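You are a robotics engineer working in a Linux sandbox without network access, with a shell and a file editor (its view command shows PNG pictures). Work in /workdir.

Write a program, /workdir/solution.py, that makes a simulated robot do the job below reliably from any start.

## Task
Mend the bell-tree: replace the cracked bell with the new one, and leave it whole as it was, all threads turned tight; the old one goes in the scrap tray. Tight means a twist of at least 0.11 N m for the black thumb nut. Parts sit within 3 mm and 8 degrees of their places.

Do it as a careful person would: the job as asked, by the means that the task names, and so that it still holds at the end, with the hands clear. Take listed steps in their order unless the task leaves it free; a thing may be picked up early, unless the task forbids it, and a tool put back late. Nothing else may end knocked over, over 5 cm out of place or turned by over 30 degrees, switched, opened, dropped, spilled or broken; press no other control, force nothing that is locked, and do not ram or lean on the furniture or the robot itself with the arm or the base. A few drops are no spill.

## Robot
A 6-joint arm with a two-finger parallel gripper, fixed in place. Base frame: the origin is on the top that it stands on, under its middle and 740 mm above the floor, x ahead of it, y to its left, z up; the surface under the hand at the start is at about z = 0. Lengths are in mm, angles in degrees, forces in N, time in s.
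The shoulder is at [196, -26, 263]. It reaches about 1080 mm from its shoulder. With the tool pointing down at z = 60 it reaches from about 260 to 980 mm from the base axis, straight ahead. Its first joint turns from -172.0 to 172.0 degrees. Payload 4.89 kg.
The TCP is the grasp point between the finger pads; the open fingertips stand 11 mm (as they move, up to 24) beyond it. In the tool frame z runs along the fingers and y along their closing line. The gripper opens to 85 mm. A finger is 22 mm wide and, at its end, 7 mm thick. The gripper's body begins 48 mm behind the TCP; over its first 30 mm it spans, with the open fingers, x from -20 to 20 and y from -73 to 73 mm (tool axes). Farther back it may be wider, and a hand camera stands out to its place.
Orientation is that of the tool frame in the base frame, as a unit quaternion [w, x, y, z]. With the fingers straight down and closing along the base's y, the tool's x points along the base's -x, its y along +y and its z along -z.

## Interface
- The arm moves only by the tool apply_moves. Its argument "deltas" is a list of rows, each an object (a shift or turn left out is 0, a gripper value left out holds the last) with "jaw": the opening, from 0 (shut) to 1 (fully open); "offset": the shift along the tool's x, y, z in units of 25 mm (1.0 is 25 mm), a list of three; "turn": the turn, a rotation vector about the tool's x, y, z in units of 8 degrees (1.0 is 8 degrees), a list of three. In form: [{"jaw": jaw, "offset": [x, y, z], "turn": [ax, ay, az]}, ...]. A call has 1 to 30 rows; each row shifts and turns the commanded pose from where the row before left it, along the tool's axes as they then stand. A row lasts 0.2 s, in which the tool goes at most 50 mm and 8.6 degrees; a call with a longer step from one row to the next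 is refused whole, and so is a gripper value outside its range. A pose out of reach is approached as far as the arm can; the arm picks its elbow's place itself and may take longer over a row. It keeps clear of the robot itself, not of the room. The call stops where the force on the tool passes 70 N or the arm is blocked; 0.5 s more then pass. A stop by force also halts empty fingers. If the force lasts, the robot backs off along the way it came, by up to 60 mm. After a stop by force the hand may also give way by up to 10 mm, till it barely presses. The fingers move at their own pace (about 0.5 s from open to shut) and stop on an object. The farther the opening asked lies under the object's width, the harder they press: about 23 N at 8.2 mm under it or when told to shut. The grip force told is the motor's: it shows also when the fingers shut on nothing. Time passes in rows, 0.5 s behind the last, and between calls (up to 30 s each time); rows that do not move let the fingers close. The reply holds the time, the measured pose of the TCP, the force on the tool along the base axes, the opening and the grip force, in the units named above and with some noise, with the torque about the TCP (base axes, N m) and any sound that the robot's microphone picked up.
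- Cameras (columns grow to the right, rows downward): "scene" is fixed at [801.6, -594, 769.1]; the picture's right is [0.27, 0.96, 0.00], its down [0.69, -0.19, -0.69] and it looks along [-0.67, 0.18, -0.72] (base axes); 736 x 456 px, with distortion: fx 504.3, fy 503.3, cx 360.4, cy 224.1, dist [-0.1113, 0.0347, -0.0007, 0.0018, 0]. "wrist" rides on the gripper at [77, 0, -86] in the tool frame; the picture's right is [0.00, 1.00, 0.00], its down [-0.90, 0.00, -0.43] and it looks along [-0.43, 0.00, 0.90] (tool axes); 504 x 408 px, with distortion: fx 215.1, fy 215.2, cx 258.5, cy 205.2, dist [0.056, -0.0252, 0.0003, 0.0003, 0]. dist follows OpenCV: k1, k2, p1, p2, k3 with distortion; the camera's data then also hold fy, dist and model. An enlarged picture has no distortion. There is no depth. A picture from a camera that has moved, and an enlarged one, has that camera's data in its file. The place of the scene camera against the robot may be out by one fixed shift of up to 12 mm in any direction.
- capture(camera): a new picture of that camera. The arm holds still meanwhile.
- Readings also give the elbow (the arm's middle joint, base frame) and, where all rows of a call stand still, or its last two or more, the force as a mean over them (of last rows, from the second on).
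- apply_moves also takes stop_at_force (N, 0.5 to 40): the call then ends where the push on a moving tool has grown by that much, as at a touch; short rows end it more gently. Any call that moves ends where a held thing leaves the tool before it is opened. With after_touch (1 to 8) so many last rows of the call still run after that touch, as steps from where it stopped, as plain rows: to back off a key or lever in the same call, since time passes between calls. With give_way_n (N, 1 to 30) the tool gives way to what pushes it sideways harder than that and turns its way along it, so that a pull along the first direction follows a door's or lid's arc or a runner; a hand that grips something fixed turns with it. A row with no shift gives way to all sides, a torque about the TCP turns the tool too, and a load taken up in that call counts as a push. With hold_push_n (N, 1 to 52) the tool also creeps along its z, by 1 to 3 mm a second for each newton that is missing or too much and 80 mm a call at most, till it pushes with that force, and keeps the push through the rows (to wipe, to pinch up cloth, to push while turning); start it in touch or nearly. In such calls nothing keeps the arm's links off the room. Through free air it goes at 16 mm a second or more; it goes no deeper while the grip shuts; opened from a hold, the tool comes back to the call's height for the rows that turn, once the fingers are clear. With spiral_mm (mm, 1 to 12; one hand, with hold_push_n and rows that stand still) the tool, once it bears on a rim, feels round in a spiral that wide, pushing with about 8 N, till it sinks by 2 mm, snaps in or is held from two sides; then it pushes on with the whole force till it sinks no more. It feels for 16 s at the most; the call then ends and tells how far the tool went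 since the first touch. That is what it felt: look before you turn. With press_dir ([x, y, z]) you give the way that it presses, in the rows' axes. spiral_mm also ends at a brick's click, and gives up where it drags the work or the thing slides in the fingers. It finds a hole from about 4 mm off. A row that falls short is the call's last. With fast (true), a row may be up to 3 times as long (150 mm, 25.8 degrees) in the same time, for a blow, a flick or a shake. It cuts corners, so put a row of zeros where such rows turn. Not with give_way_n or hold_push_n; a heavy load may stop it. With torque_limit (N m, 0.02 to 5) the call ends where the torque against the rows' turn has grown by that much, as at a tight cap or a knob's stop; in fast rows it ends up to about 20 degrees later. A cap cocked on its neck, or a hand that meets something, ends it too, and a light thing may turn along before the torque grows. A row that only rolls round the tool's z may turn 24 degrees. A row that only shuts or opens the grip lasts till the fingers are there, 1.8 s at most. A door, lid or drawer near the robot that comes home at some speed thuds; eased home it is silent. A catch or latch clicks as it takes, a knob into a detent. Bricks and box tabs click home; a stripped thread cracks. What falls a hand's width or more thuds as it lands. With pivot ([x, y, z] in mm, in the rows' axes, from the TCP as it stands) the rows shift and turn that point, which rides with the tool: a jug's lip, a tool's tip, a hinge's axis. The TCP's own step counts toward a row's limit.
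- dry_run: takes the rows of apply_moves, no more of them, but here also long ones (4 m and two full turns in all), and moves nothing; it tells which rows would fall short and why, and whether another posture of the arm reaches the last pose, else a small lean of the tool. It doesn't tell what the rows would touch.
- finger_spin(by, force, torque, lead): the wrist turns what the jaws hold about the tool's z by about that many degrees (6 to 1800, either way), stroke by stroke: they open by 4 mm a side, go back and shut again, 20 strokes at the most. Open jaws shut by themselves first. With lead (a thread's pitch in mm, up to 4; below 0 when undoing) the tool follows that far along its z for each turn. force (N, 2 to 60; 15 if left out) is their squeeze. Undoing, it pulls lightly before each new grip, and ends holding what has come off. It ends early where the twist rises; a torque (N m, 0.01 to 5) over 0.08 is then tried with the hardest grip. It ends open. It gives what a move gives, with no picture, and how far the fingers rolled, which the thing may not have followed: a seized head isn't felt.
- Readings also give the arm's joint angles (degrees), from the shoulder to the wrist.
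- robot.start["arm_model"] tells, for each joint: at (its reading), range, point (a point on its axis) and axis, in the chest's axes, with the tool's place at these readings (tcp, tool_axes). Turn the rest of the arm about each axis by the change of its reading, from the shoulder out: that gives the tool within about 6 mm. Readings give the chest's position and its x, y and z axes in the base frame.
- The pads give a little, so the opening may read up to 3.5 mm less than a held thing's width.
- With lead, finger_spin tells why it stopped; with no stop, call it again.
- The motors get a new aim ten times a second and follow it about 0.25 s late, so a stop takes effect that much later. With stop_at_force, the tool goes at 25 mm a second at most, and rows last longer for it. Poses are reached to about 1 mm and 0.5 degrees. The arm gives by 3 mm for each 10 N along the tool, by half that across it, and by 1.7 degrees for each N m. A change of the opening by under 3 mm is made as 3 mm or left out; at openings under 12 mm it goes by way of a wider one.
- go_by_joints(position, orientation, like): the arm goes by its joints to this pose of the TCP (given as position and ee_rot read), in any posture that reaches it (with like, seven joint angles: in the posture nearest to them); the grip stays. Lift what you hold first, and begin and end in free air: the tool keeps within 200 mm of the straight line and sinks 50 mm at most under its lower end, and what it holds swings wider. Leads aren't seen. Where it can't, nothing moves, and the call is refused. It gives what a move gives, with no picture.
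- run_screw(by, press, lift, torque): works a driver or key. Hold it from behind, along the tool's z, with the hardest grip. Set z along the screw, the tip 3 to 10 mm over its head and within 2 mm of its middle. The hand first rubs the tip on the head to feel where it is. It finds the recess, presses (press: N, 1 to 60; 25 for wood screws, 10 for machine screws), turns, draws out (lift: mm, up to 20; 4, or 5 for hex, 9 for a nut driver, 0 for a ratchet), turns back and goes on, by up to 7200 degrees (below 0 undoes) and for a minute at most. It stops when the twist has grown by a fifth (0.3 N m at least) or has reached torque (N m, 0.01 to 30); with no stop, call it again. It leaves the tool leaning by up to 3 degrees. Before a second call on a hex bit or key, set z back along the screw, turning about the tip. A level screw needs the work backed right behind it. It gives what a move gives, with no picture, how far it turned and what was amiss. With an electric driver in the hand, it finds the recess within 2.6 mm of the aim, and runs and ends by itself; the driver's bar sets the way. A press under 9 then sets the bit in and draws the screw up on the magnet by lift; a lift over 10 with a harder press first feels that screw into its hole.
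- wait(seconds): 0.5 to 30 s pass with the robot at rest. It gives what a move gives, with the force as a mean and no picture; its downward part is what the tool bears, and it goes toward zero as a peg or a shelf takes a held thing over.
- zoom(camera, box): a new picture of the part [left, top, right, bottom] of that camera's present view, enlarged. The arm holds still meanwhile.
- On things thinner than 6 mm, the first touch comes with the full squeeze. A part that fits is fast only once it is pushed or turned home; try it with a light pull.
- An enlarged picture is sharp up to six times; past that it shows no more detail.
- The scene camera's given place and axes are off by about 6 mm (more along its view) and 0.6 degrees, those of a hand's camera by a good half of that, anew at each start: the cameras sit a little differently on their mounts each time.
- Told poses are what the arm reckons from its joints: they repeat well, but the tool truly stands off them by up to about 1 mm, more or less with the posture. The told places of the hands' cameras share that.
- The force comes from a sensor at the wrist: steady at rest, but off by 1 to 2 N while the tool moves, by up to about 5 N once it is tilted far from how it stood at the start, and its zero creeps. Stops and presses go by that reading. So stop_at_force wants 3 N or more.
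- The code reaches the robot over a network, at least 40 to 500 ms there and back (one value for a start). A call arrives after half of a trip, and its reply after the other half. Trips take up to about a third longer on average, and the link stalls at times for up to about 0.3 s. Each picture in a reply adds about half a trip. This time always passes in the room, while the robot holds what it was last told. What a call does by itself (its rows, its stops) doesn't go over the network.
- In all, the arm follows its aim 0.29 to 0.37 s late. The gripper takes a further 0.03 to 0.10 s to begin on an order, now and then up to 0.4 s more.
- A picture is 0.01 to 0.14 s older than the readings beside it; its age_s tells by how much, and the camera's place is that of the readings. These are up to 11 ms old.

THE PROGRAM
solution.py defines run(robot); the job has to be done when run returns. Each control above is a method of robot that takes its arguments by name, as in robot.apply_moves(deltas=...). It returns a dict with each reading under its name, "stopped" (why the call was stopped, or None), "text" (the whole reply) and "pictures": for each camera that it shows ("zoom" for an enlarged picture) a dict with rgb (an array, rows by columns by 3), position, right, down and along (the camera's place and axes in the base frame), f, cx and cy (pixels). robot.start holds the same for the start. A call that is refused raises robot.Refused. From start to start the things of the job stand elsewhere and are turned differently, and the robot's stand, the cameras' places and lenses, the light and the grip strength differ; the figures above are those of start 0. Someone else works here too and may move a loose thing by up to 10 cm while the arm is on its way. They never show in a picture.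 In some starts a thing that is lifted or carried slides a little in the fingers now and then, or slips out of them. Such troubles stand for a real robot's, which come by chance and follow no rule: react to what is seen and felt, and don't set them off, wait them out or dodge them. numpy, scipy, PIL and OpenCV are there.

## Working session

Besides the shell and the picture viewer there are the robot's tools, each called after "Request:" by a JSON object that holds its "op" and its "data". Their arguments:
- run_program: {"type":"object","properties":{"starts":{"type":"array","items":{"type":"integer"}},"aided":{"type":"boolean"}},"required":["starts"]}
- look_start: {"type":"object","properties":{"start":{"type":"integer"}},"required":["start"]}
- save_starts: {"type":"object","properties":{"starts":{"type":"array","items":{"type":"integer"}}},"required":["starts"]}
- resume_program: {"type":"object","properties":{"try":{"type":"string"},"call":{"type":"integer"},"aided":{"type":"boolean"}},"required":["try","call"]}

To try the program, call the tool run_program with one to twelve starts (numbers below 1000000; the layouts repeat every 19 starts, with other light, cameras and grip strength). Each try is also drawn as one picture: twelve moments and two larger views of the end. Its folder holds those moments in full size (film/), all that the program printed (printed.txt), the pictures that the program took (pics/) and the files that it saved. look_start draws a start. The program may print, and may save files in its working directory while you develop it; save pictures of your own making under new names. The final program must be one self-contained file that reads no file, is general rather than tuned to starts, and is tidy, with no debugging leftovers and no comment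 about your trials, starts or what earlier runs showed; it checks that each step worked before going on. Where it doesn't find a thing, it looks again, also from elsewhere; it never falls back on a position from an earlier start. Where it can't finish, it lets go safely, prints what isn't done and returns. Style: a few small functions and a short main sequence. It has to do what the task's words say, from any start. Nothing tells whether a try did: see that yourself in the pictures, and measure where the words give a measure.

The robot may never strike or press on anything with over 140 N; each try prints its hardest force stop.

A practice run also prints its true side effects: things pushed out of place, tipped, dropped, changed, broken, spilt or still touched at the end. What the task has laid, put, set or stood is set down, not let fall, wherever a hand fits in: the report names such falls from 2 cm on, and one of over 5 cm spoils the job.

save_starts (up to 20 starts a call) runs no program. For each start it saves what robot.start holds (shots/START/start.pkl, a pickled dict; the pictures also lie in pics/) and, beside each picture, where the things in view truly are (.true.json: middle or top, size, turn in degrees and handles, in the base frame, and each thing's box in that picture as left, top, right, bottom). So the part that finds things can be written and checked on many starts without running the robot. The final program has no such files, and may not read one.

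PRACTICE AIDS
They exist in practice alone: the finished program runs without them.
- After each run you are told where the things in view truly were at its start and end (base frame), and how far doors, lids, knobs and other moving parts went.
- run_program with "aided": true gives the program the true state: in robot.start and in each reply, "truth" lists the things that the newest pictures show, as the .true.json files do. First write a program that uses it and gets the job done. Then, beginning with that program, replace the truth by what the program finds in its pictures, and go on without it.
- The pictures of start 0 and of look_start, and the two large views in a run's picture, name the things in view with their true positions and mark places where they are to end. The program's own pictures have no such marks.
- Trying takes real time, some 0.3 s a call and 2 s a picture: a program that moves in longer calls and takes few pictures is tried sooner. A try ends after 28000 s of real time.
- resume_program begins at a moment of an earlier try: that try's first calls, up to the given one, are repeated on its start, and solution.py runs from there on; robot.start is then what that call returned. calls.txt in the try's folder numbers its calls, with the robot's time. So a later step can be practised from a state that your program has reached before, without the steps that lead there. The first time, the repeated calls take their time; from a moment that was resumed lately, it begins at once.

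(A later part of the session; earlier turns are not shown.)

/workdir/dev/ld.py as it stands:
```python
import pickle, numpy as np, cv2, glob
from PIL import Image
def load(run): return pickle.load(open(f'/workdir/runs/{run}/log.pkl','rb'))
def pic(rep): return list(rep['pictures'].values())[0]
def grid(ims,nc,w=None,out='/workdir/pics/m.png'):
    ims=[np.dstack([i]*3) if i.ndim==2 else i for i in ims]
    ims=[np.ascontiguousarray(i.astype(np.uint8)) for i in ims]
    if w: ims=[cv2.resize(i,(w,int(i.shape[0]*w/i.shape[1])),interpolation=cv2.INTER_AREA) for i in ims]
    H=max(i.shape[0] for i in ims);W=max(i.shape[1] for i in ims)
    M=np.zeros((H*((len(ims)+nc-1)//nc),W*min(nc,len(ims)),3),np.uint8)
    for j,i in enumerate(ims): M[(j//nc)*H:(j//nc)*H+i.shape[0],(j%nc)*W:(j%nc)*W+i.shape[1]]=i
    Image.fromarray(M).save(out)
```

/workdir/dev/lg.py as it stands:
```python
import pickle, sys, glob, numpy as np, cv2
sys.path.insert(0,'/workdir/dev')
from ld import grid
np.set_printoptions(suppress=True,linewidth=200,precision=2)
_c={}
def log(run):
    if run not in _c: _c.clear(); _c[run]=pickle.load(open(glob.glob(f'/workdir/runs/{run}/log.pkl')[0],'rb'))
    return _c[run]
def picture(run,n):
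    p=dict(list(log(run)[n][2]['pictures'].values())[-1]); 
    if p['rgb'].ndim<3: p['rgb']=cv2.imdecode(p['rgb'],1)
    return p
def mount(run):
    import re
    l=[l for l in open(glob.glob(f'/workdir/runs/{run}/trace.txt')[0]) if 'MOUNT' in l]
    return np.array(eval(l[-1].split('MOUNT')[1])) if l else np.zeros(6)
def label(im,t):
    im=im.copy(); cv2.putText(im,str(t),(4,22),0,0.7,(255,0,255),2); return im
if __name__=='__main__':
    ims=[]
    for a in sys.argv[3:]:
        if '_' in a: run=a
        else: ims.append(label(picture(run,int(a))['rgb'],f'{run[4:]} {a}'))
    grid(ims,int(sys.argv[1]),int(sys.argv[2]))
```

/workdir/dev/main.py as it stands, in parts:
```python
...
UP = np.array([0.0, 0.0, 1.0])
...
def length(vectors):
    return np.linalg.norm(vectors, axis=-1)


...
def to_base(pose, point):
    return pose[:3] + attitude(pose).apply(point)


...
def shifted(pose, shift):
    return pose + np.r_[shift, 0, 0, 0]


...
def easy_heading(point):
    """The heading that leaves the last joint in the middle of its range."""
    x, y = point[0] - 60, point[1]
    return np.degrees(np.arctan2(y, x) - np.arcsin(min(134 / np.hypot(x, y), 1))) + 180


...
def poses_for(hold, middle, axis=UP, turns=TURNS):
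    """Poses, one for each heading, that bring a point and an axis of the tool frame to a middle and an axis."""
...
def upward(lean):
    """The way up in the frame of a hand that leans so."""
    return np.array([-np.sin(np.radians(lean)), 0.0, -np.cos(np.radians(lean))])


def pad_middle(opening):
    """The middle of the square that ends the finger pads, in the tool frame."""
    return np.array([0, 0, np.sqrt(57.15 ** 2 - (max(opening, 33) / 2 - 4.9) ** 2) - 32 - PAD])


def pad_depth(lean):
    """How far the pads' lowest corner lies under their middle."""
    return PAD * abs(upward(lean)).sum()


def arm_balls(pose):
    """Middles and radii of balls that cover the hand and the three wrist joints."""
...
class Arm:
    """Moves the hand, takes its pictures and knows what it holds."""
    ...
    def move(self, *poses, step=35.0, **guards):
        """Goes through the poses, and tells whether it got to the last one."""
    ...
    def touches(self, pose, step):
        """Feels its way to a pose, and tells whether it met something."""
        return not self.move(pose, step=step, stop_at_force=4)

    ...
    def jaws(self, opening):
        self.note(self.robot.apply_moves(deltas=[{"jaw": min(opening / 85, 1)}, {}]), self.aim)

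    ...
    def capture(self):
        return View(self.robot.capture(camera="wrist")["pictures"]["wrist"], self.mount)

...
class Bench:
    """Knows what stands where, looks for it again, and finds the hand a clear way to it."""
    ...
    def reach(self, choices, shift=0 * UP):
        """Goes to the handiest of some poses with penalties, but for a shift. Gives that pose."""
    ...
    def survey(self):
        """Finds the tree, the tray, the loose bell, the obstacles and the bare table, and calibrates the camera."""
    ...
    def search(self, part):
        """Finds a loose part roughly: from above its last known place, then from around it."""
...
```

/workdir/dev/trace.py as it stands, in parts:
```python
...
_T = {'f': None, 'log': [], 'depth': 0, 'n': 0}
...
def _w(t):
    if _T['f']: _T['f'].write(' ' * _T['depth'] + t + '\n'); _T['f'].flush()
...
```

View /workdir/pics/m.png

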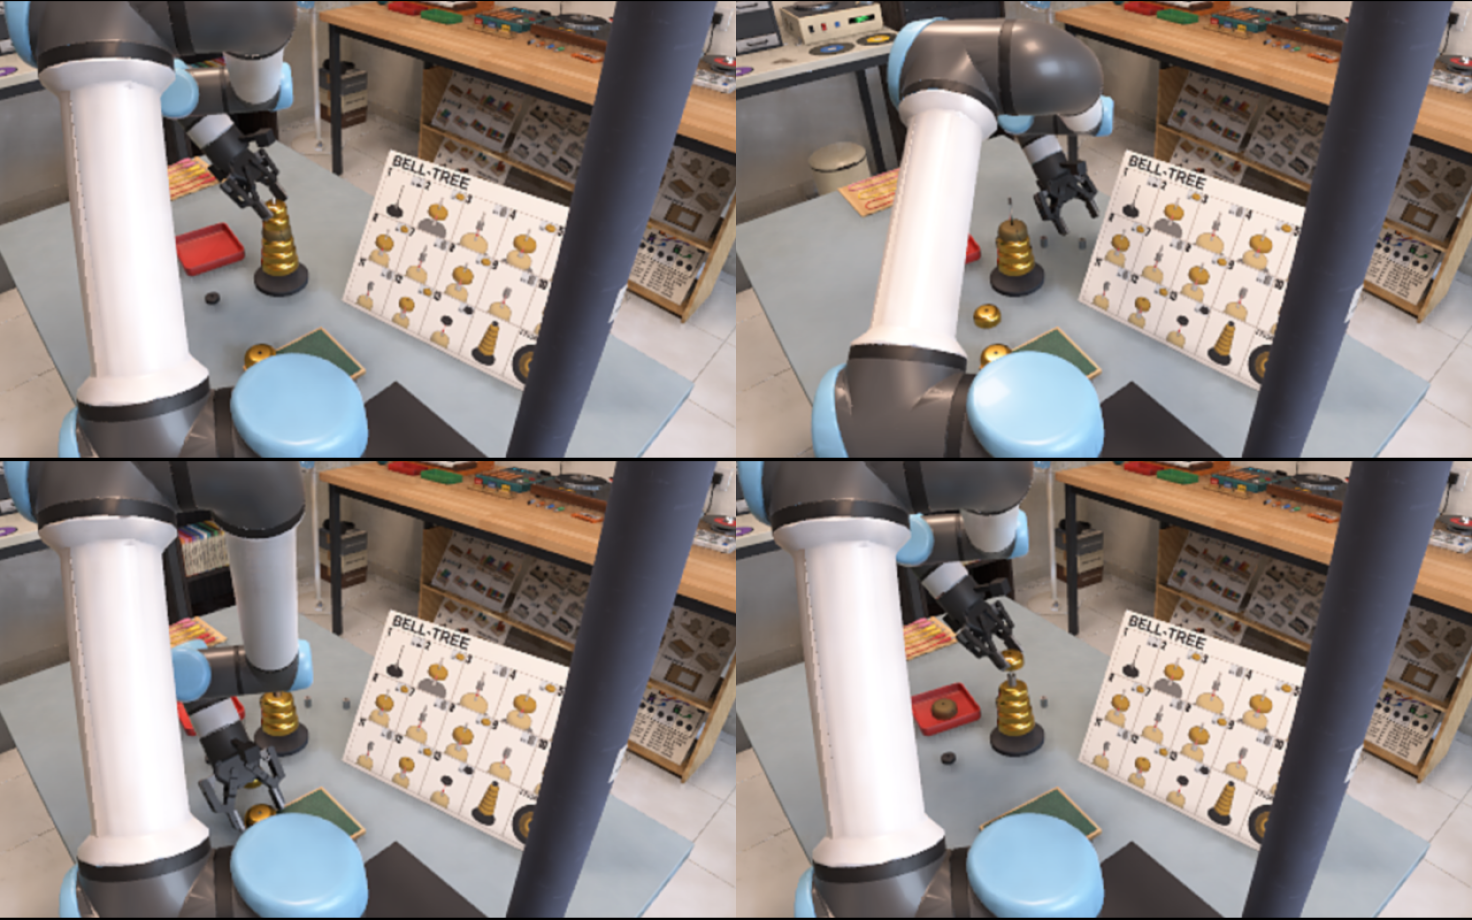

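```bash
cd /workdir && python - <<'E'
import re,numpy as np
v=lambda s: np.array([float(x) for x in s.split()])
for s in (11,6,8):
    L=open(f'runs/012_start{s}/trace.txt').read().split('\n')
    for i,l in enumerate(L):
        if l.strip().startswith('> thread'): print(s,l.strip())
        if 'OFFSET' in l:
            f=[k for k in L[:i] if ' S3 ' in k][-1]; b=re.findall(r'\[([^\]]*)\]',f); sh=re.search(r'-> \(([\d.]+)',f)[1]
            se=[k for k in L[i:] if 'SEATED' in k][0]
            print('   ',f.split()[2],sh,'rod-tree',(v(b[2])-v(b[0]))[:2].round(2),l.strip(),se.strip())
E
cat > dev/e1.py <<'E'

def run(robot):
    bench = Bench(Arm(robot)); arm = bench.arm
    bench.survey()
    spots = bench.spots[length(bench.spots - bench.tree) > 160][::25]
    arm.jaws(56)
    for lean in (45, 52, 60, -60, -70, -78, -85):
        choices = [(pose, 0) for s in spots for pose in poses_for((0 * UP, upward(lean)), s + 90 * UP, turns=range(-120, 121, 30))]
        try: pose = bench.reach(choices)
        except Mishap as m:
            _w(f'LEAN {lean} {m}'); continue
        arm.touches(shifted(pose, -90 * UP), 3)
        _w(f'LEAN {lean} z {arm.pose[2]:.1f} finger {to_base(arm.pose, pad_middle(56))[2] - pad_depth(lean):.1f} balls {(arm_balls(arm.pose)[0][:, 2] - arm_balls(arm.pose)[1]).round()} turn {arm.pose[3] - easy_heading(arm.pose):.0f} T {_T["log"][-1][2]["ft_torque"]} F {_T["log"][-1][2]["force"]}')
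        robot.capture(camera='scene')
        arm.move(pose)
E
cat dev/main.py dev/e1.py dev/trace.py > solution.py
```

```text
11 > thread new bell
    V168 0.94 rod-tree [-0.05  0.12] OFFSET [-0.50 -0.19 189.39] SEATED [-0.30 -0.39 123.69] seat 123.2
11 > thread spacer 2
    V191 0.82 rod-tree [-0.09  0.07] OFFSET [-0.37 -0.29 209.48] SEATED [0.03 -0.49 145.68] seat 145.1
11 > thread bell 2
    V218 0.94 rod-tree [-0.08  0.2 ] OFFSET [-0.00 0.43 190.73] SEATED [-0.30 -0.37 147.43] seat 147.1
11 > thread spacer 1
    V246 0.86 rod-tree [-0.03 -0.26] OFFSET [0.23 -0.03 209.77] SEATED [-0.87 -0.53 205.27] seat 169.0
    V252 0.46 rod-tree [-0.12 -0.26] OFFSET [0.33 -0.01 210.72] SEATED [-0.67 -0.61 205.82] seat 169.0
    V258 0.51 rod-tree [ 0.01 -0.49] OFFSET [-1.29 -0.45 209.48] SEATED [-0.30 -0.25 174.88] seat 169.0
    V266 0.85 rod-tree [ 0.01 -0.39] OFFSET [-0.67 -1.22 211.10] SEATED [-0.21 -1.32 170.62] seat 169.0
11 > thread bell 1
    V292 0.63 rod-tree [0.2  0.15] OFFSET [0.48 -0.02 188.96] SEATED [0.27 -0.35 172.28] seat 171.0
11 > thread nut
    V317 0.98 rod-tree [-0.21 -0.01] OFFSET [0.59 -0.11 205.17] SEATED [0.59 -0.11 200.87] seat 189.5
    V321 1.00 rod-tree [-0.13 -0.01] OFFSET [-0.12 0.78 206.98] SEATED [-0.35 -0.17 195.70] seat 189.5
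6 > thread new bell
    V172 0.98 rod-tree [-0.05 -0.23] OFFSET [-0.44 -0.08 189.61] SEATED [-0.64 -0.38 124.01] seat 123.2
6 > thread spacer 2
    V196 0.98 rod-tree [-0.1  -0.09] OFFSET [0.10 0.23 210.26] SEATED [0.30 -0.07 146.06] seat 145.1
6 > thread bell 2
    V221 1.00 rod-tree [ 0.15 -0.08] OFFSET [0.30 -0.25 190.42] SEATED [0.30 -0.45 147.72] seat 147.1
6 > thread spacer 1
    V245 1.00 rod-tree [-0.16  0.05] OFFSET [-0.47 0.31 210.36] SEATED [-0.36 -0.15 170.18] seat 169.0
6 > thread bell 1
    V268 0.96 rod-tree [-0.12 -0.13] OFFSET [-0.08 -0.22 190.55] SEATED [-0.28 -0.62 172.45] seat 171.0
6 > thread nut
    V295 1.00 rod-tree [-0.1   0.03] OFFSET [-0.12 -0.05 210.79] SEATED [-0.54 -0.48 195.29] seat 189.5
8 > thread new bell
    V187 0.70 rod-tree [ 0.26 -0.04] OFFSET [-0.46 0.45 190.26] SEATED [-0.76 0.95 124.86] seat 123.2
8 > thread spacer 2
    V213 1.00 rod-tree [ 0.04 -0.15] OFFSET [0.37 0.38 210.81] SEATED [0.28 0.31 147.22] seat 145.1
8 > thread bell 2
    V239 0.95 rod-tree [-0.15  0.24] OFFSET [-0.43 0.16 191.31] SEATED [0.17 0.07 147.52] seat 147.1
8 > thread spacer 1
    V264 0.84 rod-tree [-0.01  0.12] OFFSET [-0.51 0.16 210.71] SEATED [-0.35 0.03 170.83] seat 169.0
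8 > thread bell 1
    V288 0.95 rod-tree [ 0.18 -0.12] OFFSET [-0.09 -0.15 189.91] SEATED [-0.59 -0.25 172.31] seat 171.0
8 > thread nut
    V314 0.98 rod-tree [-0.05  0.11] OFFSET [0.33 0.07 206.55] SEATED [-0.11 0.37 195.66] seat 189.5
```

Request:
{"op": "run_program", "data": {"starts": [6], "aided": true}}

```text
start 6: the program ran to its end; ended at 105 s after 70 calls; force stops 0; side effects: none; picture: runs/013_start6/film.png
truly, at the start (base frame, mm): bell tree stand middle [304.0, -493.0, 97.0], turned 134.0 degrees; brass bell middle [304.0, -493.0, 52.0], turned 134.0 degrees; brass bell middle [304.0, -493.0, 75.0], turned 134.0 degrees; brass bell middle [304.0, -493.0, 99.0], turned 134.0 degrees; new bell middle [125.0, -329.0, 23.0], turned 122.0 degrees; brass bell middle [304.0, -493.0, 147.0], turned 134.0 degrees; brass bell middle [304.0, -493.0, 171.0], turned 134.0 degrees; black thumb nut middle [304.0, -493.0, 190.0], turned 134.0 degrees; cracked bell middle [304.0, -493.0, 123.0], turned 134.0 degrees; scrap tray top [364.0, -668.0, 4.0], turned 135.0 degrees
truly, at the end (base frame, mm): bell tree stand middle [304.0, -493.0, 97.0], turned 134.0 degrees; brass bell middle [304.0, -493.0, 52.0], turned 134.0 degrees; brass bell middle [304.0, -493.0, 75.0], turned 134.0 degrees; brass bell middle [304.0, -493.0, 99.0], turned 134.0 degrees; new bell middle [125.0, -329.0, 23.0], turned 122.0 degrees; steel spacer middle [304.0, -493.0, 145.0], turned 134.0 degrees; brass bell middle [304.0, -493.0, 147.0], turned 134.0 degrees; steel spacer middle [304.0, -493.0, 169.0], turned 134.0 degrees; brass bell middle [304.0, -493.0, 171.0], turned 134.0 degrees; black thumb nut middle [304.0, -493.0, 190.0], turned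 134.0 degrees; cracked bell middle [304.0, -493.0, 123.0], turned 134.0 degrees; scrap tray top [364.0, -668.0, 4.0], turned 135.0 degrees; felted board middle [65.0, -372.0, 6.0], turned 124.0 degrees; bell tree leaflet middle [-134.0, -531.0, 133.0], turned 122.0 degrees
```

```bash
cd /workdir && grep LEAN runs/013_start6/trace.txt; grep -c dry runs/013_start6/trace.txt; grep dry runs/013_start6/trace.txt | head -3
```

```text
LEAN 45 z 21.5 finger -0.6 balls [ 30.  31.  54.  11. 107.  98. 131.  61.  61.] turn 0 T [0.18, 0.09, -0.02] F [0.6, -0.4, 2.5]
LEAN 52 z 36.6 finger 15.4 balls [ 41.  41.  60.  11. 117.  98. 125.  46.  46.] turn 0 T [0.32, 0.08, 0.01] F [0.3, -1.3, 2.6]
LEAN 60 z 39.7 finger 20.1 balls [ 37.  36.  49.  -6. 112.  79.  97.  18.  18.] turn -31 T [0.13, 0.13, -0.13] F [1.3, -0.4, 1.3]
LEAN -60 z 19.3 finger -0.3 balls [ 17.  17.  30. 113.  -9.  60.  78. 163. 163.] turn -30 T [0.1, -0.14, -0.21] F [-1.4, 0.8, -0.2]
LEAN -70 z 20.8 finger 3.5 balls [ 10.  10.  15. 105. -27.  36.  43. 136. 136.] turn -30 T [0.13, -0.11, -0.26] F [-1.4, 0.8, -1.6]
LEAN -78 z 34.7 finger 19.8 balls [ 16.  16.  14. 108. -31.  26.  22. 120. 120.] turn -30 T [0.17, -0.06, -0.22] F [-1.0, 0.5, -1.7]
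LEAN -85 z 57.0 finger 44.2 balls [ 32.  32.  25. 120. -21.  29.  18. 117. 117.] turn 61 T [0.06, -0.03, -0.3] F [-1.7, -0.3, -0.6]
1
 #65 dry would fall short: row 3, 4 (row 3: the arm would meet the robot's body; short by 8.0 mm and 0.0 degrees; no cl
```

```bash
cd /workdir && tail -42 runs/013_start6/trace.txt | grep -v reach | cut -c1-140 | head -14; python dev/lg.py 2 736 013_start6 $(grep capture runs/013_start6/trace.txt | tail -7 | sed -n '2p;3p;5p;6p' | tr -d '#' | awk '{print $1}')
```

```text
#42 apply_ t52 p[364.0,-882.5,36.6] F[0.3,-1.3,2.6] w56.0 G stopped in row 21: TOUCH
LEAN 52 z 36.6 finger 15.4 balls [ 41.  41.  60.  11. 117.  98. 125.  46.  46.] turn 0 T [0.32, 0.08, 0.01] F [0.3, -1.3, 2.6]
#43 capture
#44 apply_ t53 p[363.2,-881.7,89.1] F[1.3,-0.6,1.2] w56.0  
 #46 apply_ t59 p[534.4,-392.2,87.3] F[0.8,-0.5,1.6] w56.0  
#47 apply_ t65 p[534.7,-393.6,39.7] F[1.3,-0.4,1.3] w56.0 G the forearm leant on something,up to 73 N ; hardest press of base,trunk or arm s
LEAN 60 z 39.7 finger 20.1 balls [ 37.  36.  49.  -6. 112.  79.  97.  18.  18.] turn -31 T [0.13, 0.13, -0.13] F [1.3, -0.4, 1.3]
#48 capture
#49 apply_ t67 p[533.7,-393.7,89.9] F[1.0,-0.8,1.2] w56.0  hardest press of base,trunk or arm so far: 71 N ; stops so far: 1
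 #51 apply_ t71 p[423.4,-363.7,91.0] F[-0.9,0.6,-1.6] w56.0  hardest press of base,trunk or arm so far: 71 N ; stops so far: 1
#52 apply_ t77 p[423.5,-363.2,19.3] F[-1.4,0.8,-0.2] w56.0 G hardest press of base,trunk or arm so far: 71 N ; stops so far: 1 ; stopped in 
LEAN -60 z 19.3 finger -0.3 balls [ 17.  17.  30. 113.  -9.  60.  78. 163. 163.] turn -30 T [0.1, -0.14, -0.21] F [-1.4, 0.8, -0.2]
#53 capture
#54 apply_ t78 p[423.6,-362.6,89.7] F[-0.8,0.7,-1.5] w56.0  hardest press of base,trunk or arm so far: 71 N ; stops so far: 1
```

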